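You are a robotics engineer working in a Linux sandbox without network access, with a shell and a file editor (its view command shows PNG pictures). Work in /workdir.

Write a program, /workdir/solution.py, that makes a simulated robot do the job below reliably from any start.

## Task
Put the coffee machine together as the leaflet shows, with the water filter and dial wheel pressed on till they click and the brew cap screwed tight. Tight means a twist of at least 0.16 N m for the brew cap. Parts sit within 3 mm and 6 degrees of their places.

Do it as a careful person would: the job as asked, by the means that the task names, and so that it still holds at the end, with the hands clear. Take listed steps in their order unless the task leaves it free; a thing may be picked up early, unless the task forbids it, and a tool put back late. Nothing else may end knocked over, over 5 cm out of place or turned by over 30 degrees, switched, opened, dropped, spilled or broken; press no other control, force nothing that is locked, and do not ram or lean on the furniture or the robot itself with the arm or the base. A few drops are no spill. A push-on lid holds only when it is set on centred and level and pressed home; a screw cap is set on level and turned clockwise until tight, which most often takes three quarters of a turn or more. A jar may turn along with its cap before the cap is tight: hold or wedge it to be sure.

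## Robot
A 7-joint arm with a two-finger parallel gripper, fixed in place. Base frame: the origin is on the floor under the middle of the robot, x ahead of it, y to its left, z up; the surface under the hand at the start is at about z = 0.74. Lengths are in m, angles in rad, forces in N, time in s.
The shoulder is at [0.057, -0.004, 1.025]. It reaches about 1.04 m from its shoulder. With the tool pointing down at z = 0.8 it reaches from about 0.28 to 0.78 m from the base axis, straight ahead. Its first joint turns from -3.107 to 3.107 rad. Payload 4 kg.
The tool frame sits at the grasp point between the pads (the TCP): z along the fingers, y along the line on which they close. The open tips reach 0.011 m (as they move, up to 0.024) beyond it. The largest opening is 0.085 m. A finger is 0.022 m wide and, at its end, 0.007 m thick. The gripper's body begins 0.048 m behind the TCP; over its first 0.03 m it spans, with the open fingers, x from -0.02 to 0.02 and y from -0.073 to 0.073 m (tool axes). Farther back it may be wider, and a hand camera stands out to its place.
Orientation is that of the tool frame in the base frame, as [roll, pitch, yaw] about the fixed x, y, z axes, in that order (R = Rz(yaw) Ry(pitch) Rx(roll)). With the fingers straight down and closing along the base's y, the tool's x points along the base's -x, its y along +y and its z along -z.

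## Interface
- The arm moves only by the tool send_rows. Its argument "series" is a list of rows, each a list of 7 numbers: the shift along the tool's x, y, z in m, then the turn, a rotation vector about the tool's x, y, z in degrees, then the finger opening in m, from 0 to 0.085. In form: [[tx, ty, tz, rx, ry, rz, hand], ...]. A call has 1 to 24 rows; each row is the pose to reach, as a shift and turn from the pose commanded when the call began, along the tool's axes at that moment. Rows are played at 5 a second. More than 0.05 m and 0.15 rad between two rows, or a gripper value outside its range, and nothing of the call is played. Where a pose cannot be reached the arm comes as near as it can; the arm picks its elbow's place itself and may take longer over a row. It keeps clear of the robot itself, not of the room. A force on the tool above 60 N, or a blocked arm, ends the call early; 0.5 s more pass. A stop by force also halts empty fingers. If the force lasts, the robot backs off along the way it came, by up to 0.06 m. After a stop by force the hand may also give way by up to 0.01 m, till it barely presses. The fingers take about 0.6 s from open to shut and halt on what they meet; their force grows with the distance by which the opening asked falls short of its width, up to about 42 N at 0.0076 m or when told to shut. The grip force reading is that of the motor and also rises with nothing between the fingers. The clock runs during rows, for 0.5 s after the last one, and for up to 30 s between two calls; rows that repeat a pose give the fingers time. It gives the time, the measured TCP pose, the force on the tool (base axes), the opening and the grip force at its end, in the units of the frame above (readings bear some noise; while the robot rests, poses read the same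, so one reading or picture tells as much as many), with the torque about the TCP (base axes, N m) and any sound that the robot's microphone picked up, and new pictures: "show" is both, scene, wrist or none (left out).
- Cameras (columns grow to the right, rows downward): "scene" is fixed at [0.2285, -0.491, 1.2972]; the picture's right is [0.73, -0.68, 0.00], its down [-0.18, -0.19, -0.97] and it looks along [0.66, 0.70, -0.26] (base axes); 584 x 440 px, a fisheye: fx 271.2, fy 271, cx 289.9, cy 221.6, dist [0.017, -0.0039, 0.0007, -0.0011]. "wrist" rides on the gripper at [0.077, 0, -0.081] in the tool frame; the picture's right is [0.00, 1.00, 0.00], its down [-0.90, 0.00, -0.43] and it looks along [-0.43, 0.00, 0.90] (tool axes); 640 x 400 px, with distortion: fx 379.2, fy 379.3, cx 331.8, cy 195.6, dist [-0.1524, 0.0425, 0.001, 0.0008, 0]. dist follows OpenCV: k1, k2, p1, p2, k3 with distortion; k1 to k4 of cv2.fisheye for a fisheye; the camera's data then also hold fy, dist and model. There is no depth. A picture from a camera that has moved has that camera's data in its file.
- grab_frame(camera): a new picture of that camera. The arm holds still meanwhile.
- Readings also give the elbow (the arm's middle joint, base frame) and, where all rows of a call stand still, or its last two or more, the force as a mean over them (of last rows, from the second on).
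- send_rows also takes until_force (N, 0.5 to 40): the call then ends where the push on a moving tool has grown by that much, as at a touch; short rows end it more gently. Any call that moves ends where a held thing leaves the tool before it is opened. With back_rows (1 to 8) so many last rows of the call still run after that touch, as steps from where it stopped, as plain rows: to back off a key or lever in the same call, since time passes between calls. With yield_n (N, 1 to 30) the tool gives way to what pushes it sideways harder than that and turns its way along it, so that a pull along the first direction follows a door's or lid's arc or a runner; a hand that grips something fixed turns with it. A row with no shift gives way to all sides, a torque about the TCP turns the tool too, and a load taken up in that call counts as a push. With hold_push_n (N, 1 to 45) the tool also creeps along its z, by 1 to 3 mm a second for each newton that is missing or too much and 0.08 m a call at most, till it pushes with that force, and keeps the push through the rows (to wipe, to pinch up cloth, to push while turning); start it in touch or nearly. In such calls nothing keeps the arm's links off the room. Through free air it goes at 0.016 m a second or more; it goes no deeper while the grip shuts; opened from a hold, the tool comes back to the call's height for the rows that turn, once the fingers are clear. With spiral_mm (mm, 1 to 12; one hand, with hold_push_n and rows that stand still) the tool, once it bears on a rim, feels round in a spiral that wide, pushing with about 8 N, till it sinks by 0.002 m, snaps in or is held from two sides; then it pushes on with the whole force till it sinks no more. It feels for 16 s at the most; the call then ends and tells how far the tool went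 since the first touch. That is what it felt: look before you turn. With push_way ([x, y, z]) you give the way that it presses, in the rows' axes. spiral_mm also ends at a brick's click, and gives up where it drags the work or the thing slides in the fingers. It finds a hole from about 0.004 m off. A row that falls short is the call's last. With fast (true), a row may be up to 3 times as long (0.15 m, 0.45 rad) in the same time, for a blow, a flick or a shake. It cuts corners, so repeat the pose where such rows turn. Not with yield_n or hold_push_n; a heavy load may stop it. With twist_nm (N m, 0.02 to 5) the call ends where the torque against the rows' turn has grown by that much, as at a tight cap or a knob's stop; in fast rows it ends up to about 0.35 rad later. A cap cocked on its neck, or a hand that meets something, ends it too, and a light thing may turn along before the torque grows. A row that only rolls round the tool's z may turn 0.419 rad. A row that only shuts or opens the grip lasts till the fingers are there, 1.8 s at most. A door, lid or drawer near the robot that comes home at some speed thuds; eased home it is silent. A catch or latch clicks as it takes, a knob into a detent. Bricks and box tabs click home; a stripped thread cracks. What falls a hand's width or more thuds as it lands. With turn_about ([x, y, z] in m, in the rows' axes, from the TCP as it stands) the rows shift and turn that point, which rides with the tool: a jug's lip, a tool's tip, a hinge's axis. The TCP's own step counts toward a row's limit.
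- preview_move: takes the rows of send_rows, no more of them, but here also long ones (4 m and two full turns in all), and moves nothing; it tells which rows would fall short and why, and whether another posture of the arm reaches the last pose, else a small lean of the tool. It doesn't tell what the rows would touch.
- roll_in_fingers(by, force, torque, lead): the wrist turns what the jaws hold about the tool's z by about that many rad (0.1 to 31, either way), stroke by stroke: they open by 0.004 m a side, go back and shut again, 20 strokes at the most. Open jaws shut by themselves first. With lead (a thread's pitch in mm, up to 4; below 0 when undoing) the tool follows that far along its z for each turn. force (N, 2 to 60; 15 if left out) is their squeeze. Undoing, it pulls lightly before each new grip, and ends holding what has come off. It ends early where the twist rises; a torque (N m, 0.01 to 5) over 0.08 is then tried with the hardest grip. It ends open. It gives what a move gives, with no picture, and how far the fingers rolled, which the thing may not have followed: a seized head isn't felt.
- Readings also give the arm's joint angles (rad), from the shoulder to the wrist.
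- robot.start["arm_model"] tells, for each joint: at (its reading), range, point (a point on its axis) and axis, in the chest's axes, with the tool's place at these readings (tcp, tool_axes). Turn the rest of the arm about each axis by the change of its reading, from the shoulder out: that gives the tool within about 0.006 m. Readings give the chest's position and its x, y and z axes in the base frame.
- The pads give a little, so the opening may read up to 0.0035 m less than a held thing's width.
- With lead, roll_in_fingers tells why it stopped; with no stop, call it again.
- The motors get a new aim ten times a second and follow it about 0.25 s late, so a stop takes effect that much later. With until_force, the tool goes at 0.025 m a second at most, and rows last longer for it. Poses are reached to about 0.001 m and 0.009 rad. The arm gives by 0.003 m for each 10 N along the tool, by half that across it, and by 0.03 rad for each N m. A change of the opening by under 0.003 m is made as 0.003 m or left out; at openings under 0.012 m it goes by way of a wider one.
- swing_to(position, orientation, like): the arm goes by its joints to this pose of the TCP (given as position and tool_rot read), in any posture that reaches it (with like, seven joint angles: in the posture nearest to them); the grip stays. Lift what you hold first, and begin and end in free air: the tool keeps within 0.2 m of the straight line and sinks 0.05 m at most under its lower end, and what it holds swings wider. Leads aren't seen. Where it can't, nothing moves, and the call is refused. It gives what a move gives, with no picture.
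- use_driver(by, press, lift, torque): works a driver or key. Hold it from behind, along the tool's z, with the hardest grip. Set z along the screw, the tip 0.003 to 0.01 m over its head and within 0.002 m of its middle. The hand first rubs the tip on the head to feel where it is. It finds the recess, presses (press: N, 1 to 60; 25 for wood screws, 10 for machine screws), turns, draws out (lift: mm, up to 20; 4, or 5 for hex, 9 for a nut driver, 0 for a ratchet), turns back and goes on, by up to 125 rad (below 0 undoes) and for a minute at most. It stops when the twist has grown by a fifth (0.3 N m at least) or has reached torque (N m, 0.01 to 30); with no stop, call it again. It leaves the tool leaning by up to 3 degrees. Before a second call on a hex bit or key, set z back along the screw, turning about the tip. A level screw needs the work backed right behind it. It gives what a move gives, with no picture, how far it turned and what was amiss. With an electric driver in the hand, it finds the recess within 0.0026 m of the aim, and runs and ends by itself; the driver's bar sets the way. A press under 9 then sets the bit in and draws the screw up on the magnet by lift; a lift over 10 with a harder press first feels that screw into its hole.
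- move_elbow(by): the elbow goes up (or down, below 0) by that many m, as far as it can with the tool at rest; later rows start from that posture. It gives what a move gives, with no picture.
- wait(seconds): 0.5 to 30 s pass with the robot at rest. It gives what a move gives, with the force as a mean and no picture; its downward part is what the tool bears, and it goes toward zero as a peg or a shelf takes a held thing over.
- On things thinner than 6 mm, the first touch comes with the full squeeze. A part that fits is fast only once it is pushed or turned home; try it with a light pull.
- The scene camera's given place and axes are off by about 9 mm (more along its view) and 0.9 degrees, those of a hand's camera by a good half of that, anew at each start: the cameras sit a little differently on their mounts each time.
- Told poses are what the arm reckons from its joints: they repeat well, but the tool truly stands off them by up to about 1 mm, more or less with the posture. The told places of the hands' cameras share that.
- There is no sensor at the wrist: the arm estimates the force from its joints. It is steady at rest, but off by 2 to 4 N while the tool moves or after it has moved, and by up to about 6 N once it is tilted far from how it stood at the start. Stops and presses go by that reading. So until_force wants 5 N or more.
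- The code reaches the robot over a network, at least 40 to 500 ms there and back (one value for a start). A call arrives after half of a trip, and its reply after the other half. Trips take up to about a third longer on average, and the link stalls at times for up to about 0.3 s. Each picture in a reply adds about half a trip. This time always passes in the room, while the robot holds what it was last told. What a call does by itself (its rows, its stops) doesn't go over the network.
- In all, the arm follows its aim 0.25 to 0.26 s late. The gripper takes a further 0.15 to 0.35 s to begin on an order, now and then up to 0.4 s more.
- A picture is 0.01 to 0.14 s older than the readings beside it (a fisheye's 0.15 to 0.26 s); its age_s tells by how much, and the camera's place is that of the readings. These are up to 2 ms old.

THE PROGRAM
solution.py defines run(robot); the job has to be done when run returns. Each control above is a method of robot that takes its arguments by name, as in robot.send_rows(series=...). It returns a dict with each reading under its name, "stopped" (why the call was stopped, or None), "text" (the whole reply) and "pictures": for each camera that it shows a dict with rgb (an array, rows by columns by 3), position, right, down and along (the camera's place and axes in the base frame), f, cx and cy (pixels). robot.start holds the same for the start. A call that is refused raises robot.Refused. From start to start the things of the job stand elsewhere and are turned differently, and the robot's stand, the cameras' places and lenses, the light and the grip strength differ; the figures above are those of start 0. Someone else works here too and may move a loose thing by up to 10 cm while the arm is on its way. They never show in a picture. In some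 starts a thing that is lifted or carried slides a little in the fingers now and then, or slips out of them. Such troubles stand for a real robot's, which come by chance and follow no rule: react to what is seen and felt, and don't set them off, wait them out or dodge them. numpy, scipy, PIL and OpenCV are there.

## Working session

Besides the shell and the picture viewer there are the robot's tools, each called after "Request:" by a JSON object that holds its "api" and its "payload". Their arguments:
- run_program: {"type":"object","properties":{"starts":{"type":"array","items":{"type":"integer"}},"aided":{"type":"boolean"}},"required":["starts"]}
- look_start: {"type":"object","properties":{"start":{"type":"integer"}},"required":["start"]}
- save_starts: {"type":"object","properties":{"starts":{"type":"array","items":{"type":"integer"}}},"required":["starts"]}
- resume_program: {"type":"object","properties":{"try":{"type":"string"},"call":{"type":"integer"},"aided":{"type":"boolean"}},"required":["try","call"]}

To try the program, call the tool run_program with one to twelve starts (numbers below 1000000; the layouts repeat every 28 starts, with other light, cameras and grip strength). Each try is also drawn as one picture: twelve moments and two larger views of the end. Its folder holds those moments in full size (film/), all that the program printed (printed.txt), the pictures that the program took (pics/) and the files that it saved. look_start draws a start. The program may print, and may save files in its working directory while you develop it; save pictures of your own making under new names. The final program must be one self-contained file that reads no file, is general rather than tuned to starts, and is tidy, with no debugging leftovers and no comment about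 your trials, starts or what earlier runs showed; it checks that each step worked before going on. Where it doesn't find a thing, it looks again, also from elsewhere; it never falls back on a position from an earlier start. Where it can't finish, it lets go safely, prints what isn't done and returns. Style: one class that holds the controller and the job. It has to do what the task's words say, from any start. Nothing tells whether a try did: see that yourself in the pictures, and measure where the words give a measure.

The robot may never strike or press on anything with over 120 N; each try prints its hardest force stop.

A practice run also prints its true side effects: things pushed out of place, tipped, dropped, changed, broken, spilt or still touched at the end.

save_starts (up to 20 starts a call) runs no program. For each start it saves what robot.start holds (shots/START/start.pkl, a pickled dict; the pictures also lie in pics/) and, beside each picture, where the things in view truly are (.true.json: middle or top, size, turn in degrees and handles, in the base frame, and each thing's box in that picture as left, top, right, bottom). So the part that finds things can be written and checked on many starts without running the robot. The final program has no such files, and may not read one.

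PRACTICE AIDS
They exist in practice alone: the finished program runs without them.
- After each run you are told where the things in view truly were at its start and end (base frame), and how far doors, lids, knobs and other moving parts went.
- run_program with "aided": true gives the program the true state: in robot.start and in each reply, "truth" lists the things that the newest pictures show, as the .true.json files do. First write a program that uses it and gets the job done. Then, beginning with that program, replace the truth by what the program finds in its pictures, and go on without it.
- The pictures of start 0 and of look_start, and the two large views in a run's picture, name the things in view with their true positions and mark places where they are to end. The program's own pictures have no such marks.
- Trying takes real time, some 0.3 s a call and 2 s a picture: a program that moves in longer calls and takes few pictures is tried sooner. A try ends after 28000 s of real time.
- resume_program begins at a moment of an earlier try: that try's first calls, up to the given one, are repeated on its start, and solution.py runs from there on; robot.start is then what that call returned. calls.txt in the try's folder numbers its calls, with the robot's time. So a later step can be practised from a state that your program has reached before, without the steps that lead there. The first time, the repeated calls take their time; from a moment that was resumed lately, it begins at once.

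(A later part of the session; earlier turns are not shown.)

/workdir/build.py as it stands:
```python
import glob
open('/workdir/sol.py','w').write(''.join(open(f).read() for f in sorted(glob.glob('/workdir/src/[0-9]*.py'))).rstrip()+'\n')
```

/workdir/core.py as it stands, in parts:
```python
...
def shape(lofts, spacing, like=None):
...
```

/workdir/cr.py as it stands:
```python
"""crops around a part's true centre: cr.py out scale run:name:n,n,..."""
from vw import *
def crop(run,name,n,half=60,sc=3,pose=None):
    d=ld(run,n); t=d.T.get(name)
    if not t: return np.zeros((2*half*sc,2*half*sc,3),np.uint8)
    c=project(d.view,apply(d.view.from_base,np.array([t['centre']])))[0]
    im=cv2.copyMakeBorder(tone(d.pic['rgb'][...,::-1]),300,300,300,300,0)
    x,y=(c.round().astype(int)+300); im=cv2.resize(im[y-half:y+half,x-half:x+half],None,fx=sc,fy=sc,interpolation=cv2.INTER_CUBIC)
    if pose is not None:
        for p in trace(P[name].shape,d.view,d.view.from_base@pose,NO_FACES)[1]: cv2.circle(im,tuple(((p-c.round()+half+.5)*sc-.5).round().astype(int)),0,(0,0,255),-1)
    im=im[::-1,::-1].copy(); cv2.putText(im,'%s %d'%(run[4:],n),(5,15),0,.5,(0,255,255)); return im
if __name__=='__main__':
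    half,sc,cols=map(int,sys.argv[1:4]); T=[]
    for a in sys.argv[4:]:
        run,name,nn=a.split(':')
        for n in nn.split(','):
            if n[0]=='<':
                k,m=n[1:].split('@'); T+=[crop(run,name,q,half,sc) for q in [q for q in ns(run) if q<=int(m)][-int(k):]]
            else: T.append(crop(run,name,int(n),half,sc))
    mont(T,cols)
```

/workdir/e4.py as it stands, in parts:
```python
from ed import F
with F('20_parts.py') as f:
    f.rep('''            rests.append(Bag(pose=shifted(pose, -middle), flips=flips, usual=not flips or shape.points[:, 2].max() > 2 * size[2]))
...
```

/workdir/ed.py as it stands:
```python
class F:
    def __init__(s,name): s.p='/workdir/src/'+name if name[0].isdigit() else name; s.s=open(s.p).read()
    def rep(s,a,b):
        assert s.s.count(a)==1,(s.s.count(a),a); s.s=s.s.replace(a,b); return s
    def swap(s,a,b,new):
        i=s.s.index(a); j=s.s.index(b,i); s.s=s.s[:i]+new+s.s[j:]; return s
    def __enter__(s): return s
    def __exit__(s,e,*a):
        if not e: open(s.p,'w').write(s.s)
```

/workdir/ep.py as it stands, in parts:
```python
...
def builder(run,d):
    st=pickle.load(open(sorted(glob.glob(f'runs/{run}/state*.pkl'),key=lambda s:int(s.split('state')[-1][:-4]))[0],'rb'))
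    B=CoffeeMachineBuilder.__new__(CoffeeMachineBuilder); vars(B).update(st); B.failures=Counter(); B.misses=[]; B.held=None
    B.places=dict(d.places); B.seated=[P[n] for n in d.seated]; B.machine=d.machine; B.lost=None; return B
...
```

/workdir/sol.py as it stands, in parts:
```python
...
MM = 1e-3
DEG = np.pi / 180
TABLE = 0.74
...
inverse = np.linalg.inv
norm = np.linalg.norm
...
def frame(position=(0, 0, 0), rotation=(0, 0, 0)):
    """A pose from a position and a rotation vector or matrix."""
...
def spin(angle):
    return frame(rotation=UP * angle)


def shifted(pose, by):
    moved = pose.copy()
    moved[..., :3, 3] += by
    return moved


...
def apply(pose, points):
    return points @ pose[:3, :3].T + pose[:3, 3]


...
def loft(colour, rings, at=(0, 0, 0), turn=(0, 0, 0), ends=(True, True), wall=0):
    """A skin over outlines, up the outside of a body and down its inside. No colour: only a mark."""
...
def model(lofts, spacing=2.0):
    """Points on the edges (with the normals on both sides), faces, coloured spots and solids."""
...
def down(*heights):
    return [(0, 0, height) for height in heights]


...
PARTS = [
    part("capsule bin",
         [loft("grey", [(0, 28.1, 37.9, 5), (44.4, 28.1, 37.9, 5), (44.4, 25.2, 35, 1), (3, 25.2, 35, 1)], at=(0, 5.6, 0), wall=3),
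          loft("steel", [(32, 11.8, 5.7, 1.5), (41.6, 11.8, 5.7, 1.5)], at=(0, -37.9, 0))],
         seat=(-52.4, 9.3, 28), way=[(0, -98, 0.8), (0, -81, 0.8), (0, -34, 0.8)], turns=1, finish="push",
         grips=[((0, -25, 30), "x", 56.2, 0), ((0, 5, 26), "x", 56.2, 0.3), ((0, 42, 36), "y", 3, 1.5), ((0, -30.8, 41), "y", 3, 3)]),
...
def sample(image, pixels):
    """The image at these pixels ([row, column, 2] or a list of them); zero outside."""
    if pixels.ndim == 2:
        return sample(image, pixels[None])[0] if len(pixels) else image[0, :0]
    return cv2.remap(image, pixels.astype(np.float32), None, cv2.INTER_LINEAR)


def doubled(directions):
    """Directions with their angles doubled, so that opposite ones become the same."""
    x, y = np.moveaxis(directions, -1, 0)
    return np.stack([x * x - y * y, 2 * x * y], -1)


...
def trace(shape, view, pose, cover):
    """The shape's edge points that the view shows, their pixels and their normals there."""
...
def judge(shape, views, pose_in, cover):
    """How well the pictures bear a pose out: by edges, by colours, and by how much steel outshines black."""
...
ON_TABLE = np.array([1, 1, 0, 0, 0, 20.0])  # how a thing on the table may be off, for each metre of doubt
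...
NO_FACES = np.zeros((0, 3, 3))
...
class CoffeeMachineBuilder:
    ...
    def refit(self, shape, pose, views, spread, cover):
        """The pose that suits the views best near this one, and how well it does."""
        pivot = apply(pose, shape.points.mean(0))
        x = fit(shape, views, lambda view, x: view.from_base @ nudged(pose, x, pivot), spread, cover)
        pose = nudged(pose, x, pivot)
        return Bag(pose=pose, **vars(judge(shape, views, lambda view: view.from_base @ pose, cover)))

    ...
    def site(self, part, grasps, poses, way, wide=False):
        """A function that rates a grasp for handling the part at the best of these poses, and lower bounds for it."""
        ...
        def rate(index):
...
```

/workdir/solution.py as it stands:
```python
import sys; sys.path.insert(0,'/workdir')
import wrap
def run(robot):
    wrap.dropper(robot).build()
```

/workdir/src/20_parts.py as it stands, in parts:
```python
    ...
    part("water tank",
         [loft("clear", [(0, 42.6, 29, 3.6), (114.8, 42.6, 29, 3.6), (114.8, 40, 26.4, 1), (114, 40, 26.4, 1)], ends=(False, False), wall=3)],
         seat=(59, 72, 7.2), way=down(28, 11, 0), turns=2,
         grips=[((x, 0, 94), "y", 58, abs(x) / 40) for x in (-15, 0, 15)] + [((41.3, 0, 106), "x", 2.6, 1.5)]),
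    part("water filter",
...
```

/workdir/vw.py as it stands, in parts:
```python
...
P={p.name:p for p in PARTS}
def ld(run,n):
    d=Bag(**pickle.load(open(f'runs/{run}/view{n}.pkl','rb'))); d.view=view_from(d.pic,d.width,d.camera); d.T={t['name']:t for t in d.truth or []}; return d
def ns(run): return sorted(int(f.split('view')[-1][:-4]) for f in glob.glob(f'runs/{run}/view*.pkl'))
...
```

View /workdir/a.png

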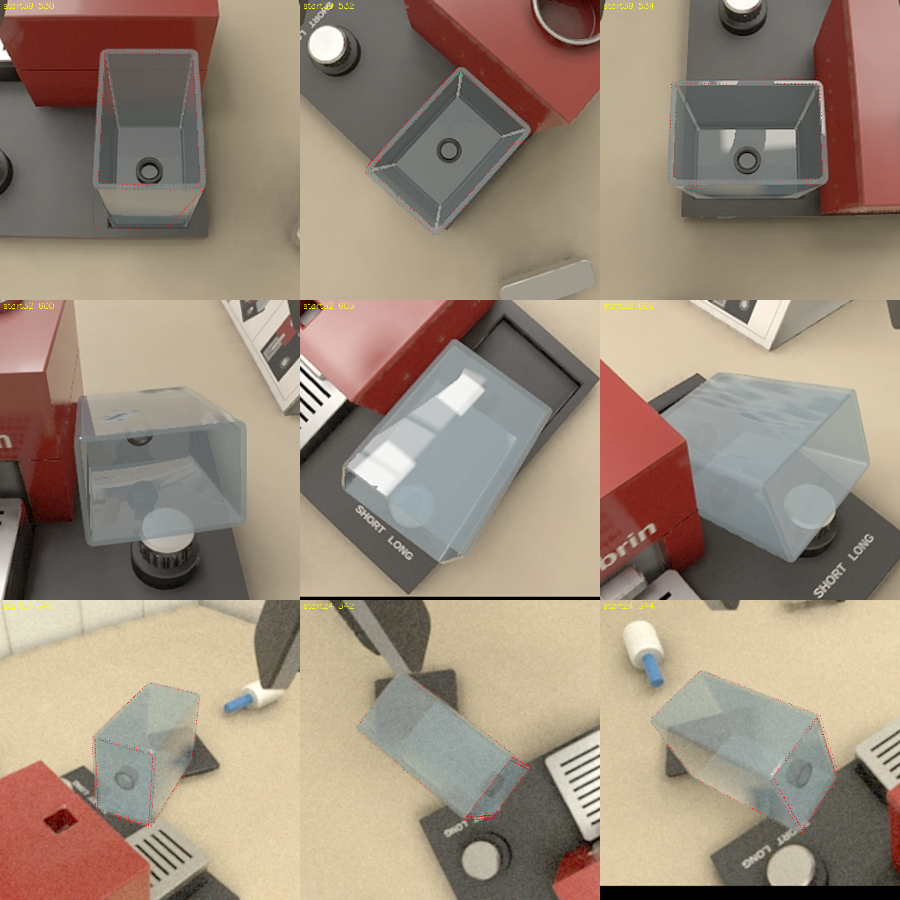

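```bash
cd /workdir; export OMP_NUM_THREADS=1; cat > t10.py <<'E'
from bm import *
from cr import crop
import sol
p=P['water tank']
S=[]
for run,n in (('018_start39',534),('018_start40',380),('018_start20',430)):
    D=[ld(run,m) for m in [m for m in ns(run) if m<=n][-3:]]; V=[d.view for d in D]; t=D[-1].T['water tank']
    pose=frame(np.array(t['centre'])-p.middle)@spin(t['yaw']*DEG); B=builder(run,D[-1])
    pose=B.refit(p.shape,pose,V,2*MM*ON_TABLE,no_cover).pose
    res=[]
    for z in np.arange(2,20,1.):
        for r in np.arange(4,11,.5):
            m=model([loft(None,[(z+.05,r),(z,r)],ends=(False,False))],1.)
            res.append((judge(m,V,lambda v:v.from_base@pose,no_cover).edge if 0 else np.mean([ (sample(v.edges,px)*doubled(nn)).sum(1).mean() for v in V for _,px,nn in [trace(m,v,v.from_base@pose,NO_FACES)] if len(px)]),z,r))
    print(run,[(round(float(a),2),float(z),float(r)) for a,z,r in sorted(res,reverse=True)[:7]])
E
python3 t10.py
```

```text
018_start39 [(0.79, 9.0, 6.0), (0.79, 8.0, 6.0), (0.77, 7.0, 6.0), (0.77, 10.0, 6.0), (0.76, 6.0, 6.5), (0.76, 7.0, 6.5), (0.75, 5.0, 6.5)]
018_start40 [(0.78, 8.0, 6.0), (0.77, 7.0, 6.0), (0.77, 9.0, 6.0), (0.75, 12.0, 10.5), (0.75, 11.0, 10.5), (0.75, 6.0, 6.0), (0.75, 13.0, 10.5)]
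018_start20 [(0.66, 14.0, 10.5), (0.66, 13.0, 10.5), (0.62, 12.0, 10.5), (0.62, 15.0, 10.5), (0.61, 4.0, 10.5), (0.61, 5.0, 10.5), (0.61, 7.0, 6.0)]
```

```bash
cd /workdir; export OMP_NUM_THREADS=1; python3 - <<'E'
from ed import F
with F('20_parts.py') as f:
    f.rep('''ends=(False, False), wall=3)],
         seat=(59, 72, 7.2)''','''ends=(False, False), wall=3)]
         + [loft(None, [(12, radius), (11.9, radius)], ends=(False, False)) for radius in (6.3, 10.5)],
         seat=(59, 72, 7.2)''')
E
python3 build.py;  timeout 570 python3 bm.py 0/2 "water tank" > o0.txt & timeout 570 python3 bm.py 1/2 "water tank" > o1.txt; wait; cat o0.txt o1.txt | sort -k4,4 -k2,2n | cut -c1-190 | sed 's/ k0.00//g'; cat mem.py
```

```text
OK  20 424 water tank tilt 0 | err[0 1 1] up0 e0.73 c0.65 n1972 r0.47 | err[0 1 0] up0 e0.70 c0.68 n1835 r0.48 54s
OK  24 338 water tank tilt 93 | err[0 0 4] up88 e0.38 c0.99 n2005 r0.30 | err[ 0 1 -1] up87 e0.36 c0.98 n2054 r0.31 46s
BAD 25 357 water tank tilt 90 | err[-315 123 30] up90 e0.28 c0.67 n1375 r0.16 | N 56s
BAD 32 597 water tank tilt 65 | err[ 3 14 -7] up90 e0.42 c0.72 n1494 r0.26 | err[-9 -2 -4] up78 e0.32 c0.81 n1483 r0.23 54s
BAD 36 671 water tank tilt 90 | err[167 30 41] up170 e0.41 c0.46 n1217 r0.14 | N 56s
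OK  39 528 water tank tilt 0 | err[ 0 -1 0] up0 e0.75 c0.66 n1972 r0.50 | err[ 0 -1 0] up0 e0.85 c0.50 n1833 r0.43 55s
OK  40 374 water tank tilt 0 | err[ 0 -1 0] up0 e0.58 c0.98 n1983 r0.57 | err[ 0 -1 0] up0 e0.65 c0.98 n1834 r0.63 43s
import resource,time
def m(t): print(t,resource.getrusage(0).ru_maxrss//1024,'MB',round(time.process_time(),1),'s')
from ep import *
for run in sys.argv[1:]:
    n0=min(int(s.split('state')[-1][:-4]) for s in glob.glob(f'runs/{run}/state*.pkl')); N=[n for n in ns(run) if n<=n0][-8:]
    D=[ld(run,n) for n in N]; B=builder(run,D[-1]); B.places={}; V=[d.view for d in D]; T={k:v for d in D for k,v in d.T.items()}
    B.sweep=lambda r:(V,relief(V,B.arm.shoulder+apply(spin(B.bearing(B.machine[:3,3])),np.array([.4,0,0])),.72))
    B.survey(); m(run+' '+str(len(B.places))+' worst %.1f'%max(1e3*norm(apply(B.places[k],P[k].middle)-T[k]['centre']) for k in B.places)); del D,V,B
```

```bash
cd /workdir; export OMP_NUM_THREADS=1; python3 build.py; timeout 500 python3 mem.py 018_start19 018_start20 018_start24 018_start25 017_start14 017_start22 > o0.txt 2>&1 & timeout 500 python3 mem.py 018_start32 018_start36 018_start39 018_start40 017_start23 017_start27 > o1.txt 2>&1; wait; cat o0.txt o1.txt; python3 -m pyflakes sol.py 2>&1 | head; awk 'length>130' sol.py | wc -l
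```

```text
018_start19 11 worst 4.0 300 MB 11.0 s
018_start20 11 worst 1.8 307 MB 21.3 s
018_start24 11 worst 2.2 307 MB 30.8 s
018_start25 11 worst 2.4 308 MB 39.8 s
017_start14 11 worst 1.8 308 MB 49.6 s
017_start22 11 worst 2.6 308 MB 59.6 s
018_start32 11 worst 2.0 299 MB 11.6 s
018_start36 11 worst 2.3 303 MB 21.6 s
018_start39 11 worst 2.3 304 MB 31.8 s
018_start40 11 worst 2.9 305 MB 41.5 s
017_start23 11 worst 3.0 309 MB 51.1 s
017_start27 11 worst 2.6 309 MB 60.7 s
python3.13: No module named pyflakes
25
```

```bash
cd /workdir; cp sol.py solution.py; cp -r src src_v4; python3 -c "import solution; print(len(solution.PARTS), [len(p.grasps) for p in solution.PARTS])"
```

```text
11 [386, 510, 666, 88, 200, 144, 117, 176, 88, 88, 846]
```

Request:
{"api": "run_program", "payload": {"starts": [41,42,43,44,45,46,47,48]}}

```text
start 41: the program ran to its end; ended at 1442 s after 573 calls; force stops 0; side effects: none; picture: runs/019_start41/film.png
truly, at the start (base frame, m): coffee machine middle [0.437, 0.273, 0.811], turned 130.0 degrees; capsule bin middle [0.16, 0.401, 0.762], turned -87.0 degrees; drip cup middle [0.318, 0.427, 0.756], turned -29.0 degrees; drip grid middle [0.241, 0.597, 0.747], turned -134.0 degrees; water tank middle [0.607, 0.153, 0.797], turned 138.0 degrees; tank lid middle [0.728, 0.032, 0.752], turned -69.0 degrees; brew chamber middle [0.198, 0.734, 0.764], turned -147.0 degrees; coffee capsule middle [0.163, 0.521, 0.755], turned 159.0 degrees; coffee spout middle [0.798, 0.229, 0.756], turned 7.0 degrees; water filter middle [0.634, 0.367, 0.758], turned 174.0 degrees; brew cap middle [0.237, 0.477, 0.766], turned 118.0 degrees; dial wheel middle [0.554, 0.037, 0.749], turned 151.0 degrees
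truly, at the end (base frame, m): coffee machine middle [0.436, 0.272, 0.811], turned 130.0 degrees; capsule bin middle [0.462, 0.227, 0.79], turned 130.0 degrees; drip cup middle [0.521, 0.276, 0.763], turned -49.0 degrees; drip grid middle [0.522, 0.276, 0.78], turned 131.0 degrees; water tank middle [0.343, 0.271, 0.804], turned 131.0 degrees; tank lid middle [0.343, 0.271, 0.868], turned -49.0 degrees; coffee spout middle [0.495, 0.254, 0.874], turned 130.0 degrees; water filter middle [0.343, 0.271, 0.801], turned 40.0 degrees; brew cap middle [0.416, 0.187, 0.901], turned -108.0 degrees; dial wheel middle [0.438, 0.356, 0.78], turned -4.0 degrees
water tank: it has slid in the fingers
water tank: it is no longer where it was
water tank: it has slid in the fingers
coffee spout: it slipped out of the fingers
coffee spout: it has slid in the fingers
coffee spout: it slipped out of the fingers
The coffee machine is put together.

start 42: the program ran to its end; ended at 1007 s after 437 calls; force stops 0; side effects: none; picture: runs/019_start42/film.png
truly, at the start (base frame, m): coffee machine middle [0.479, -0.1, 0.811], turned -93.0 degrees; capsule bin middle [0.659, 0.253, 0.762], turned 78.0 degrees; drip cup middle [0.573, 0.076, 0.756], turned 110.0 degrees; drip grid middle [0.383, 0.194, 0.747], turned 148.0 degrees; water tank middle [0.564, -0.352, 0.797], turned -142.0 degrees; tank lid middle [0.64, -0.475, 0.752], turned 116.0 degrees; brew chamber middle [0.532, 0.213, 0.764], turned -104.0 degrees; coffee capsule middle [0.575, 0.4, 0.755], turned -7.0 degrees; coffee spout middle [0.701, -0.131, 0.756], turned 12.0 degrees; water filter middle [0.71, -0.257, 0.758], turned -154.0 degrees; brew cap middle [0.41, 0.321, 0.766],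 turned 67.0 degrees; dial wheel middle [0.391, -0.424, 0.749], turned 107.0 degrees
truly, at the end (base frame, m): coffee machine middle [0.479, -0.1, 0.811], turned -94.0 degrees; capsule bin middle [0.491, -0.048, 0.79], turned -94.0 degrees; drip cup middle [0.414, -0.044, 0.763], turned -94.0 degrees; drip grid middle [0.414, -0.044, 0.78], turned -94.0 degrees; water tank middle [0.547, -0.164, 0.804], turned 86.0 degrees; tank lid middle [0.548, -0.164, 0.868], turned -94.0 degrees; coffee spout middle [0.449, -0.046, 0.874], turned -94.0 degrees; water filter middle [0.547, -0.164, 0.801], turned -4.0 degrees; brew cap middle [0.552, -0.052, 0.901], turned 20.0 degrees; dial wheel middle [0.419, -0.159, 0.78], turned -108.0 degrees
The coffee machine is put together.

start 43: the program ran to its end; ended at 1714 s after 781 calls; force stops 0; side effects: none; picture: runs/019_start43/film.png
truly, at the start (base frame, m): coffee machine middle [0.507, 0.302, 0.811], turned -63.0 degrees; capsule bin middle [0.239, 0.365, 0.762], turned -64.0 degrees; drip cup middle [0.354, 0.427, 0.756], turned -136.0 degrees; drip grid middle [0.101, 0.58, 0.747], turned 63.0 degrees; water tank middle [0.805, 0.351, 0.797], turned 170.0 degrees; tank lid middle [0.754, 0.18, 0.752], turned 27.0 degrees; brew chamber middle [0.169, 0.709, 0.764], turned 4.0 degrees; coffee capsule middle [0.215, 0.508, 0.755], turned 118.0 degrees; coffee spout middle [0.628, 0.11, 0.756], turned -56.0 degrees; water filter middle [0.677, 0.071, 0.758], turned -135.0 degrees; brew cap middle [0.322, 0.528, 0.766], turned -154.0 degrees; dial wheel middle [0.524, 0.022, 0.749], turned -3.0 degrees
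truly, at the end (base frame, m): coffee machine middle [0.508, 0.302, 0.811], turned -63.0 degrees; capsule bin middle [0.492, 0.353, 0.79], turned -63.0 degrees; drip cup middle [0.424, 0.318, 0.763], turned -63.0 degrees; drip grid middle [0.423, 0.318, 0.78], turned -63.0 degrees; water tank middle [0.599, 0.283, 0.804], turned -63.0 degrees; tank lid middle [0.598, 0.283, 0.868], turned -63.0 degrees; coffee spout middle [0.454, 0.333, 0.874], turned -63.0 degrees; water filter middle [0.599, 0.283, 0.801], turned 28.0 degrees; brew cap middle [0.547, 0.38, 0.901], turned 142.0 degrees; dial wheel middle [0.486, 0.221, 0.78], turned 14.0 degrees
coffee capsule: it slipped out of the fingers
brew cap: it slipped out of the fingers
brew cap: it slipped out of the fingers
brew cap: it slipped out of the fingers
coffee spout: it slipped out of the fingers
The coffee machine is put together.

start 44: the program ran to its end; ended at 1054 s after 422 calls; force stops 0; side effects: none; picture: runs/019_start44/film.png
truly, at the start (base frame, m): coffee machine middle [0.506, 0.031, 0.811], turned -174.0 degrees; capsule bin middle [0.374, 0.218, 0.762], turned 107.0 degrees; drip cup middle [0.445, 0.32, 0.756], turned 77.0 degrees; drip grid middle [0.41, 0.45, 0.747], turned 152.0 degrees; water tank middle [0.52, -0.175, 0.797], turned -48.0 degrees; tank lid middle [0.435, -0.321, 0.752], turned -150.0 degrees; brew chamber middle [0.558, 0.253, 0.764], turned 97.0 degrees; coffee capsule middle [0.36, 0.304, 0.755], turned -78.0 degrees; coffee spout middle [0.327, -0.103, 0.756], turned 143.0 degrees; water filter middle [0.701, -0.206, 0.758], turned -140.0 degrees; brew cap middle [0.573, 0.363, 0.766], turned 179.0 degrees; dial wheel middle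 [0.633, -0.311, 0.749], turned -135.0 degrees
truly, at the end (base frame, m): coffee machine middle [0.507, 0.031, 0.811], turned -174.0 degrees; capsule bin middle [0.56, 0.028, 0.79], turned -174.0 degrees; drip cup middle [0.551, 0.105, 0.763], turned 6.0 degrees; drip grid middle [0.551, 0.105, 0.78], turned -173.0 degrees; water tank middle [0.456, -0.046, 0.804], turned 6.0 degrees; tank lid middle [0.456, -0.046, 0.868], turned -174.0 degrees; coffee spout middle [0.554, 0.07, 0.874], turned -174.0 degrees; water filter middle [0.456, -0.046, 0.801], turned -85.0 degrees; brew cap middle [0.566, -0.033, 0.901], turned -116.0 degrees; dial wheel middle [0.438, 0.08, 0.78], turned 172.0 degrees
The coffee machine is put together.

start 45: the program ran to its end; ended at 1184 s after 481 calls; force stops 0; side effects: none; picture: runs/019_start45/film.png
truly, at the start (base frame, m): coffee machine middle [0.465, -0.098, 0.811], turned -86.0 degrees; capsule bin middle [0.41, 0.354, 0.762], turned -176.0 degrees; drip cup middle [0.479, 0.14, 0.756], turned 89.0 degrees; drip grid middle [0.625, 0.227, 0.747], turned -164.0 degrees; water tank middle [0.672, -0.146, 0.797], turned 100.0 degrees; tank lid middle [0.544, -0.453, 0.752], turned -22.0 degrees; brew chamber middle [0.392, 0.258, 0.764], turned 44.0 degrees; coffee capsule middle [0.668, 0.323, 0.755], turned 152.0 degrees; coffee spout middle [0.385, -0.359, 0.756], turned 15.0 degrees; water filter middle [0.717, -0.26, 0.758], turned 150.0 degrees; dial wheel middle [0.473, -0.327, 0.749], turned 93.0 degrees
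truly, at the end (base frame, m): coffee machine middle [0.465, -0.098, 0.811], turned -86.0 degrees; capsule bin middle [0.47, -0.046, 0.79], turned -86.0 degrees; drip cup middle [0.394, -0.052, 0.763], turned -86.0 degrees; drip grid middle [0.395, -0.052, 0.78], turned 94.0 degrees; water tank middle [0.541, -0.152, 0.804], turned 94.0 degrees; tank lid middle [0.542, -0.153, 0.868], turned -86.0 degrees; coffee spout middle [0.427, -0.049, 0.874], turned -86.0 degrees; water filter middle [0.541, -0.152, 0.801], turned -171.0 degrees; brew cap middle [0.531, -0.041, 0.901], turned 40.0 degrees; dial wheel middle [0.414, -0.165, 0.78], turned -136.0 degrees
capsule bin: it has slid in the fingers
The coffee machine is put together.

start 46: the program ran to its end; ended at 1167 s after 507 calls; force stops 0; side effects: none; picture: runs/019_start46/film.png
truly, at the start (base frame, m): coffee machine middle [0.411, 0.37, 0.811], turned -45.0 degrees; capsule bin middle [0.12, 0.38, 0.762], turned -96.0 degrees; drip cup middle [0.05, 0.632, 0.756], turned 80.0 degrees; drip grid middle [0.154, 0.502, 0.747], turned -159.0 degrees; water tank middle [0.796, 0.246, 0.797], turned -62.0 degrees; tank lid middle [0.53, 0.151, 0.752], turned 95.0 degrees; brew chamber middle [0.299, 0.654, 0.764], turned 38.0 degrees; coffee capsule middle [0.502, 0.498, 0.755], turned 117.0 degrees; coffee spout middle [0.672, 0.462, 0.756], turned -125.0 degrees; water filter middle [0.716, 0.069, 0.758], turned 61.0 degrees; brew cap middle [0.214, 0.305, 0.766], turned 61.0 degrees; dial wheel middle [0.709, 0.183, 0.749], turned 77.0 degrees
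truly, at the end (base frame, m): coffee machine middle [0.411, 0.37, 0.811], turned -45.0 degrees; capsule bin middle [0.38, 0.413, 0.79], turned -45.0 degrees; drip cup middle [0.326, 0.36, 0.763], turned 134.0 degrees; drip grid middle [0.326, 0.361, 0.78], turned 134.0 degrees; water tank middle [0.503, 0.379, 0.804], turned -45.0 degrees; tank lid middle [0.503, 0.378, 0.868], turned -45.0 degrees; coffee spout middle [0.35, 0.383, 0.874], turned -45.0 degrees; brew cap middle [0.424, 0.456, 0.901], turned -72.0 degrees; dial wheel middle [0.415, 0.286, 0.78], turned 121.0 degrees
drip grid: it is no longer where it was
The coffee machine is put together.

start 47: the program ran to its end; ended at 1078 s after 506 calls; force stops 0; side effects: none; picture: runs/019_start47/film.png
truly, at the start (base frame, m): coffee machine middle [0.416, 0.327, 0.811], turned -38.0 degrees; capsule bin middle [0.236, 0.438, 0.762], turned 1.0 degrees; drip cup middle [0.514, 0.515, 0.756], turned -153.0 degrees; drip grid middle [0.295, 0.68, 0.747], turned 100.0 degrees; water tank middle [0.675, 0.308, 0.797], turned -122.0 degrees; tank lid middle [0.595, 0.172, 0.752], turned 148.0 degrees; brew chamber middle [0.085, 0.513, 0.764], turned 1.0 degrees; coffee capsule middle [0.213, 0.548, 0.755], turned -126.0 degrees; coffee spout middle [0.709, 0.121, 0.756], turned -43.0 degrees; water filter middle [0.505, 0.133, 0.758], turned -39.0 degrees; brew cap middle [0.181, 0.759, 0.766], turned 94.0 degrees; dial wheel middle [0.671, 0.046, 0.749], turned -86.0 degrees
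truly, at the end (base frame, m): coffee machine middle [0.412, 0.379, 0.811], turned -38.0 degrees; capsule bin middle [0.377, 0.418, 0.79], turned -38.0 degrees; drip cup middle [0.33, 0.359, 0.763], turned -38.0 degrees; drip grid middle [0.33, 0.359, 0.78], turned 141.0 degrees; water tank middle [0.503, 0.399, 0.804], turned -39.0 degrees; tank lid middle [0.503, 0.398, 0.868], turned -38.0 degrees; coffee spout middle [0.351, 0.385, 0.874], turned -38.0 degrees; water filter middle [0.503, 0.399, 0.801], turned -125.0 degrees; brew cap middle [0.415, 0.466, 0.901], turned 56.0 degrees; dial wheel middle [0.427, 0.296, 0.78], turned -30.0 degrees
capsule bin: the machine is not where it was
The coffee machine is put together.

start 48: the program ran to its end; ended at 852 s after 432 calls; force stops 0; side effects: none; picture: runs/019_start48/film.png
truly, at the start (base frame, m): coffee machine middle [0.481, 0.05, 0.811], turned -98.0 degrees; capsule bin middle [0.358, 0.433, 0.762], turned 166.0 degrees; drip cup middle [0.619, 0.239, 0.756], turned -105.0 degrees; drip grid middle [0.407, 0.275, 0.747], turned -138.0 degrees; water tank middle [0.614, -0.366, 0.797], turned -154.0 degrees; tank lid middle [0.513, -0.175, 0.752], turned 46.0 degrees; brew chamber middle [0.488, 0.372, 0.764], turned -62.0 degrees; coffee capsule middle [0.61, 0.358, 0.755], turned 88.0 degrees; coffee spout middle [0.413, -0.368, 0.756], turned -179.0 degrees; water filter middle [0.383, -0.244, 0.758], turned -50.0 degrees; brew cap middle [0.71, 0.008, 0.766], turned 131.0 degrees; dial wheel middle [0.309, 0.05, 0.749], turned 18.0 degrees
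truly, at the end (base frame, m): coffee machine middle [0.481, 0.05, 0.811], turned -98.0 degrees; capsule bin middle [0.497, 0.1, 0.79], turned -98.0 degrees; drip cup middle [0.421, 0.111, 0.763], turned 82.0 degrees; drip grid middle [0.421, 0.111, 0.78], turned -98.0 degrees; water tank middle [0.544, -0.019, 0.804], turned 82.0 degrees; tank lid middle [0.544, -0.02, 0.868], turned -98.0 degrees; coffee spout middle [0.455, 0.106, 0.874], turned -98.0 degrees; water filter middle [0.544, -0.019, 0.801], turned 170.0 degrees; brew cap middle [0.558, 0.091, 0.901], turned -130.0 degrees; dial wheel middle [0.417, -0.005, 0.78], turned -49.0 degrees
The coffee machine is put together.
```

```bash
cd /workdir; ls runs/019_start41 runs/019_start41/film | head -40; ls runs/019_start41/pics | wc -l; head -c 900 runs/019_start41/calls.txt; echo; grep -n -i -E "click|snap|roll_in" runs/019_start41/calls.txt | cut -c1-260 | head; du -sh runs; df -h /workdir | tail -1
```

```text
runs/019_start41:
calls.txt
film
film.png
pics
printed.txt
solution.py

runs/019_start41/film:
00_0s.png
01_45s.png
02_99s.png
03_146s.png
04_216s.png
05_300s.png
06_468s.png
07_652s.png
08_854s.png
09_1013s.png
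10_1235s.png
11_1442s.png
274
1 3.1 s swing_to
2 3.4 s grab_frame
3 6.1 s send_rows
4 6.4 s grab_frame
5 9.7 s swing_to
6 10.0 s grab_frame
7 13.3 s swing_to
8 13.6 s grab_frame
9 16.7 s send_rows
10 17.1 s grab_frame
11 22.3 s swing_to
12 22.6 s grab_frame
13 26.9 s swing_to
14 27.2 s grab_frame
15 30.0 s send_rows
16 30.3 s grab_frame
17 36.0 s swing_to
18 36.3 s grab_frame
19 45.4 s swing_to
20 52.7 s swing_to
21 53.0 s grab_frame
22 56.0 s send_rows
23 56.4 s grab_frame
24 59.4 s send_rows
25 59.7 s grab_frame
26 62.8 s send_rows
27 63.1 s grab_frame
28 66.2 s send_rows
29 66.5 s grab_frame
30 69.5 s send_rows
31 69.8 s grab_frame
32 73.0 s send_rows
33 73.3 s grab_frame
34 76.4 s send_rows
35 76.8 s grab_frame
36 91.3 s swing_to
37 92.7 s send_rows
38 93.0 s grab_frame
39 94.7 s send_rows
40 99.3 s swing_to
41 99.6 s grab_frame
42 102.1 s send_rows
43 106.8 s swing_to
44 108.8 s send_rows
45 109.1 s grab_frame
4
465:465 1111.4 s roll_in_fingers
466:466 1123.2 s roll_in_fingers
10G	runs
/dev/vda        252G   12G   70G  15% /
```

View /workdir/runs/019_start41/film.png

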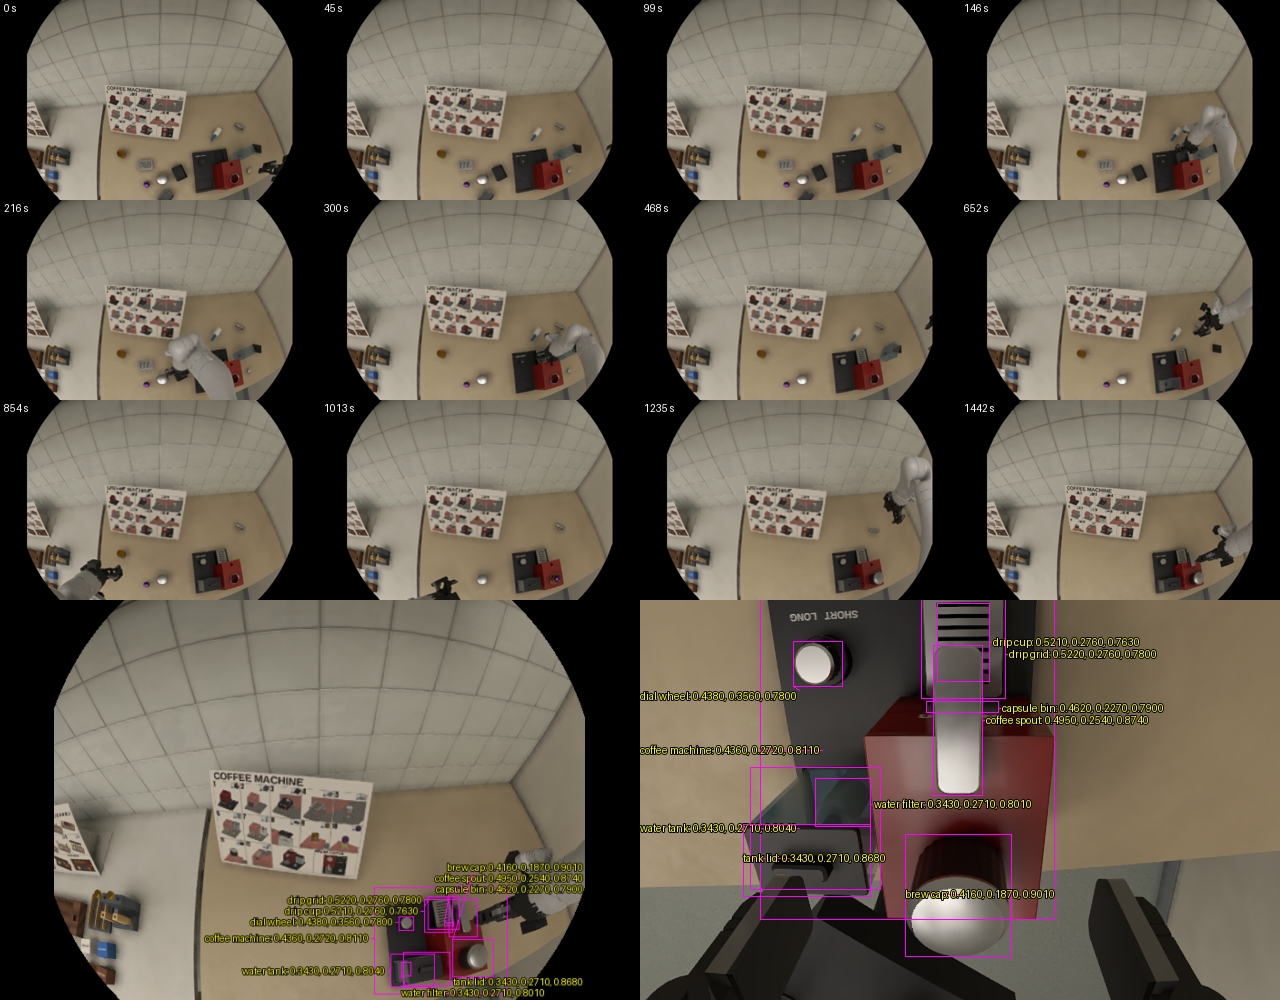

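```bash
cd /workdir; cat > fin.py <<'E'
"""true end poses against the seats; lines: start | machine x y yaw | name x y z [yaw] | ..."""
from sol import *
import sys
P={p.name.split()[-1]:p for p in PARTS}
for l in sys.stdin:
    if not l.strip(): continue
    s,m,*rest=[x.split() for x in l.split('|')]; x,y,a=map(float,m); M=frame((x*MM,y*MM,TABLE))@spin(a*DEG); out=[]; worst=0
    for n,*v in rest:
        p=P[n]; v=np.array(v,float); e=(apply(inverse(M),v[:3]*MM)-apply(p.seat,p.middle))/MM; worst=max(worst,norm(e))
        out.append('%s %.1f'%(n,norm(e))+('/%d'%((v[3]-a+180/p.turns)%(360/p.turns)-180/p.turns) if len(v)>3 else ''))
    print(s[0],'worst %.1f mm:'%worst,' '.join(out))
E
python3 fin.py <<'E'
41|436 272 130|bin 462 227 790 130|cup 521 276 763 -49|grid 522 276 780 131|tank 343 271 804 131|lid 343 271 868 -49|spout 495 254 874 130|filter 343 271 801|cap 416 187 901|wheel 438 356 780
42|479 -100 -94|bin 491 -48 790 -94|cup 414 -44 763 -94|grid 414 -44 780 -94|tank 547 -164 804 86|lid 548 -164 868 -94|spout 449 -46 874 -94|filter 547 -164 801|cap 552 -52 901|wheel 419 -159 780
43|508 302 -63|bin 492 353 790 -63|cup 424 318 763 -63|grid 423 318 780 -63|tank 599 283 804 -63|lid 598 283 868 -63|spout 454 333 874 -63|filter 599 283 801|cap 547 380 901|wheel 486 221 780
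44|507 31 -174|bin 560 28 790 -174|cup 551 105 763 6|grid 551 105 780 -173|tank 456 -46 804 6|lid 456 -46 868 -174|spout 554 70 874 -174|filter 456 -46 801|cap 566 -33 901|wheel 438 80 780
45|465 -98 -86|bin 470 -46 790 -86|cup 394 -52 763 -86|grid 395 -52 780 94|tank 541 -152 804 94|lid 542 -153 868 -86|spout 427 -49 874 -86|filter 541 -152 801|cap 531 -41 901|wheel 414 -165 780
46|411 370 -45|bin 380 413 790 -45|cup 326 360 763 134|grid 326 361 780 134|tank 503 379 804 -45|lid 503 378 868 -45|spout 350 383 874 -45|cap 424 456 901|wheel 415 286 780
47|412 379 -38|bin 377 418 790 -38|cup 330 359 763 -38|grid 330 359 780 141|tank 503 399 804 -39|lid 503 398 868 -38|spout 351 385 874 -38|filter 503 399 801|cap 415 466 901|wheel 427 296 780
48|481 50 -98|bin 497 100 790 -98|cup 421 111 763 82|grid 421 111 780 -98|tank 544 -19 804 82|lid 544 -20 868 -98|spout 455 106 874 -98|filter 544 -19 801|cap 558 91 901|wheel 417 -5 780
E
grep -h -E "roll_in|heard" runs/017_start14/log.txt runs/017_start22/log.txt | cut -c1-260; grep -A3 roll_in runs/017_start14/replies.txt | cut -c1-420 | head -20
```

```text
41 worst 1.3 mm: bin 1.3/0 cup 0.9/1 grid 1.2/1 tank 0.6/1 lid 0.6/1 spout 0.9/0 filter 0.7 cap 0.2 wheel 0.9
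42 worst 1.8 mm: bin 1.0/0 cup 1.7/0 grid 1.8/0 tank 0.7/0 lid 1.4/0 spout 0.9/0 filter 0.8 cap 0.9 wheel 0.8
43 worst 1.4 mm: bin 0.5/0 cup 0.2/0 grid 1.2/0 tank 1.1/0 lid 1.4/0 spout 1.1/0 filter 1.1 cap 0.6 wheel 0.9
44 worst 1.9 mm: bin 0.8/0 cup 1.8/0 grid 1.9/1 tank 1.0/0 lid 1.0/0 spout 1.7/0 filter 1.1 cap 0.5 wheel 0.9
45 worst 1.9 mm: bin 1.1/0 cup 1.6/0 grid 1.9/0 tank 0.6/0 lid 1.7/0 spout 1.7/0 filter 0.7 cap 0.3 wheel 1.0
46 worst 1.7 mm: bin 0.8/0 cup 0.7/-1 grid 1.7/-1 tank 0.9/0 lid 1.5/0 spout 0.9/0 cap 0.8 wheel 0.9
47 worst 1.5 mm: bin 0.8/0 cup 1.2/0 grid 1.2/-1 tank 0.8/-1 lid 1.5/0 spout 0.6/0 filter 0.8 cap 1.2 wheel 0.5
48 worst 1.7 mm: bin 0.8/0 cup 0.6/0 grid 0.8/0 tank 0.8/0 lid 1.7/0 spout 0.7/0 filter 0.9 cap 1.2 wheel 0.9
 179   459   > send_rows stopped=None {'heard': 'snap'} F [-1.9, 1.1, 20.7] at [0.419, -0.1604, 0.8013]
 259   647   > send_rows stopped=None {'heard': 'snap'} F [-1.9, 2.4, 16.8] at [0.5483, -0.1641, 0.8585]
 385   995   > roll_in_fingers stopped=the twist at the wrist rose to the torque asked for {'fingers rolled': 9.233, 'strokes': 5} F [3.3, 0.1, -0.1] at [0.5514, -0.0527, 0.915]
 386  1008   > roll_in_fingers stopped=the twist at the wrist rose to the torque asked for {'fingers rolled': 0.017, 'strokes': 2} F [-0.2, 1.3, 1.5] at [0.5519, -0.0524, 0.9153]
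 164   439   > send_rows stopped=None {'heard': 'snap'} F [-4.8, 1.2, 17.6] at [0.3959, -0.0737, 0.8023]
 257   647   > send_rows stopped=None {'heard': 'snap'} F [-5.0, 1.2, 17.2] at [0.5231, -0.0615, 0.858]
 377   940   > roll_in_fingers stopped=the twist at the wrist rose to the torque asked for {'fingers rolled': 9.268, 'strokes': 5} F [0.9, 0.9, -2.1] at [0.5141, 0.0488, 0.915]
 378   952   > roll_in_fingers stopped=the twist at the wrist rose to the torque asked for {'fingers rolled': 0.017, 'strokes': 2} F [0.4, 1.9, -0.4] at [0.5146, 0.0487, 0.9153]
#385 roll_in_fingers {'by': 14, 'force': 18, 'torque': 0.3, 'lead': 4}
t: 995.0
position: [0.5514, -0.0527, 0.915]
tool_rot: [3.14, 0.004, -0.122]
--
#386 roll_in_fingers {'by': 14, 'force': 18, 'torque': 0.3, 'lead': 4}
t: 1008.3
position: [0.5519, -0.0524, 0.9153]
tool_rot: [-3.141, 0.002, -0.225]
```

```bash
cd /workdir; export OMP_NUM_THREADS=1; cat > t11.py <<'E'
from ep import *
import sol
run='018_start39'; d=ld(run,528); B=builder(run,d); B.places={}; B.seated=[]; mach=B.machine
B.machine=shifted(mach,(0,-2,0))
def table(name,rest):
    p=P[name]; print(name,'rest',rest,'flips',p.rests[rest].flips,'size',np.round(np.ptp(apply(p.rests[rest].pose,p.shape.points),axis=0)*1e3))
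    for r in (.3,.38,.46,.54,.62,.7,.78):
        row=''
        for a in range(0,360,30):
            pose=frame((*(B.arm.shoulder[:2]+r*np.array([np.cos(.45),np.sin(.45)])),TABLE))@spin(.45+a*DEG)@p.rests[rest].pose
            s=B.site(p,p.grasps,[pose@t for t in p.twins],np.array(down(.03,0)),wide=True)
            ok=any(s.rate(i).cost<np.inf for i in np.argsort(s.bounds)[:400] if s.bounds[i]<np.inf)
            row+=' ok' if ok else ' --'
        print(' r%.2f'%r,row)
for name in sys.argv[1:]:
    for k,rest in enumerate(P[name].rests):
        if k: table(name,k)
E
timeout 550 python3 t11.py "water tank" "capsule bin" "drip cup" | awk '/rest/{print; next} /--/{print}'
```

```text
water tank rest 1 flips 1 size [115.  58.  85.]
 r0.78  ok ok ok -- ok ok ok ok ok -- ok ok
water tank rest 2 flips 1 size [ 85. 115.  58.]
 r0.30  ok ok ok ok ok ok ok ok -- -- -- ok
 r0.38  ok ok ok ok ok ok ok ok -- -- -- ok
 r0.46  ok ok -- -- -- ok ok ok ok -- ok ok
 r0.54  ok ok -- -- -- ok ok ok ok -- ok ok
 r0.62  ok -- -- -- -- -- ok ok ok ok ok ok
 r0.70  ok -- -- -- -- -- ok ok ok ok ok ok
 r0.78  -- -- -- -- -- -- -- ok ok ok ok ok
water tank rest 3 flips 2 size [ 85.  58. 115.]
 r0.38  -- -- ok ok ok -- -- -- ok ok ok --
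 r0.46  -- -- ok ok ok -- -- -- ok ok ok --
 r0.54  -- ok ok ok ok ok -- ok ok ok ok ok
 r0.70  ok ok ok -- ok ok ok ok ok -- ok ok
 r0.78  ok ok ok -- ok ok ok ok ok -- ok ok
capsule bin rest 1 flips 1 size [44. 87. 56.]
 r0.30  ok ok ok ok ok -- -- -- ok ok ok ok
 r0.38  ok ok ok ok ok -- -- -- ok ok ok ok
 r0.46  -- -- ok ok ok -- -- ok ok ok ok --
 r0.54  -- -- ok ok ok ok ok ok ok ok -- --
 r0.62  -- -- -- ok ok ok ok ok ok ok -- --
 r0.70  -- -- -- ok ok ok ok ok ok -- -- --
 r0.78  -- -- -- -- ok ok ok ok ok -- -- --
capsule bin rest 2 flips 1 size [56. 44. 87.]
 r0.78  -- ok ok ok ok ok -- ok ok ok ok ok
capsule bin rest 3 flips 1 size [44. 87. 56.]
 r0.30  -- -- ok ok ok ok ok ok ok ok ok --
 r0.38  -- -- ok ok ok ok ok ok ok ok ok --
 r0.46  -- -- ok ok ok -- -- -- ok ok ok ok
 r0.54  ok ok ok ok ok -- -- -- -- ok ok ok
 r0.62  ok ok ok ok -- -- -- -- -- ok ok ok
 r0.70  ok ok ok ok -- -- -- -- -- -- ok ok
 r0.78  ok ok ok -- -- -- -- -- -- -- ok ok
capsule bin rest 4 flips 1 size [56. 44. 87.]
 r0.78  -- ok ok ok ok ok -- ok ok ok ok ok
capsule bin rest 5 flips 2 size [56. 87. 44.]
 r0.78  -- ok ok ok ok ok -- ok ok ok ok ok
drip cup rest 1 flips 1 size [31. 80. 58.]
 r0.78  ok ok ok -- ok ok ok ok ok -- ok ok
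drip cup rest 2 flips 1 size [31. 80. 58.]
 r0.78  ok ok ok -- ok ok ok ok ok -- ok ok
drip cup rest 3 flips 2 size [58. 80. 31.]
```

```bash
cd /workdir; cat > lf.py <<'E'
import cv2,glob,numpy as np,json
T=[]
fs=[f'runs/019_start{k}/film/00_0s.png' for k in range(41,49)]+[f'runs/018_start{k}/film/00_0s.png' for k in (19,20,24,25)]
for f in fs:
    im=cv2.imread(f); g=im.astype(float); white=((g.min(2)>np.percentile(g.min(2),97.5))).astype(np.uint8)
    n,lab,st,c=cv2.connectedComponentsWithStats(cv2.morphologyEx(white,cv2.MORPH_CLOSE,np.ones((13,13))))
    red=(g[...,2]>1.5*g[...,1]+5); k=1+np.argmax([ (st[i,4]>1500)*min(cv2.connectedComponents((red&(lab==i)).astype(np.uint8))[0],14)*1e5+st[i,4] for i in range(1,n)]); x,y,w,h,_=st[k]
    T.append(cv2.resize(im[max(y-3,0):y+h+3,max(x-3,0):x+w+3],(440,300),interpolation=cv2.INTER_CUBIC))
cv2.imwrite('a.png',np.vstack([np.hstack(T[i:i+3]) for i in range(0,12,3)]))
E
python3 lf.py
```

```text
(no output)
```

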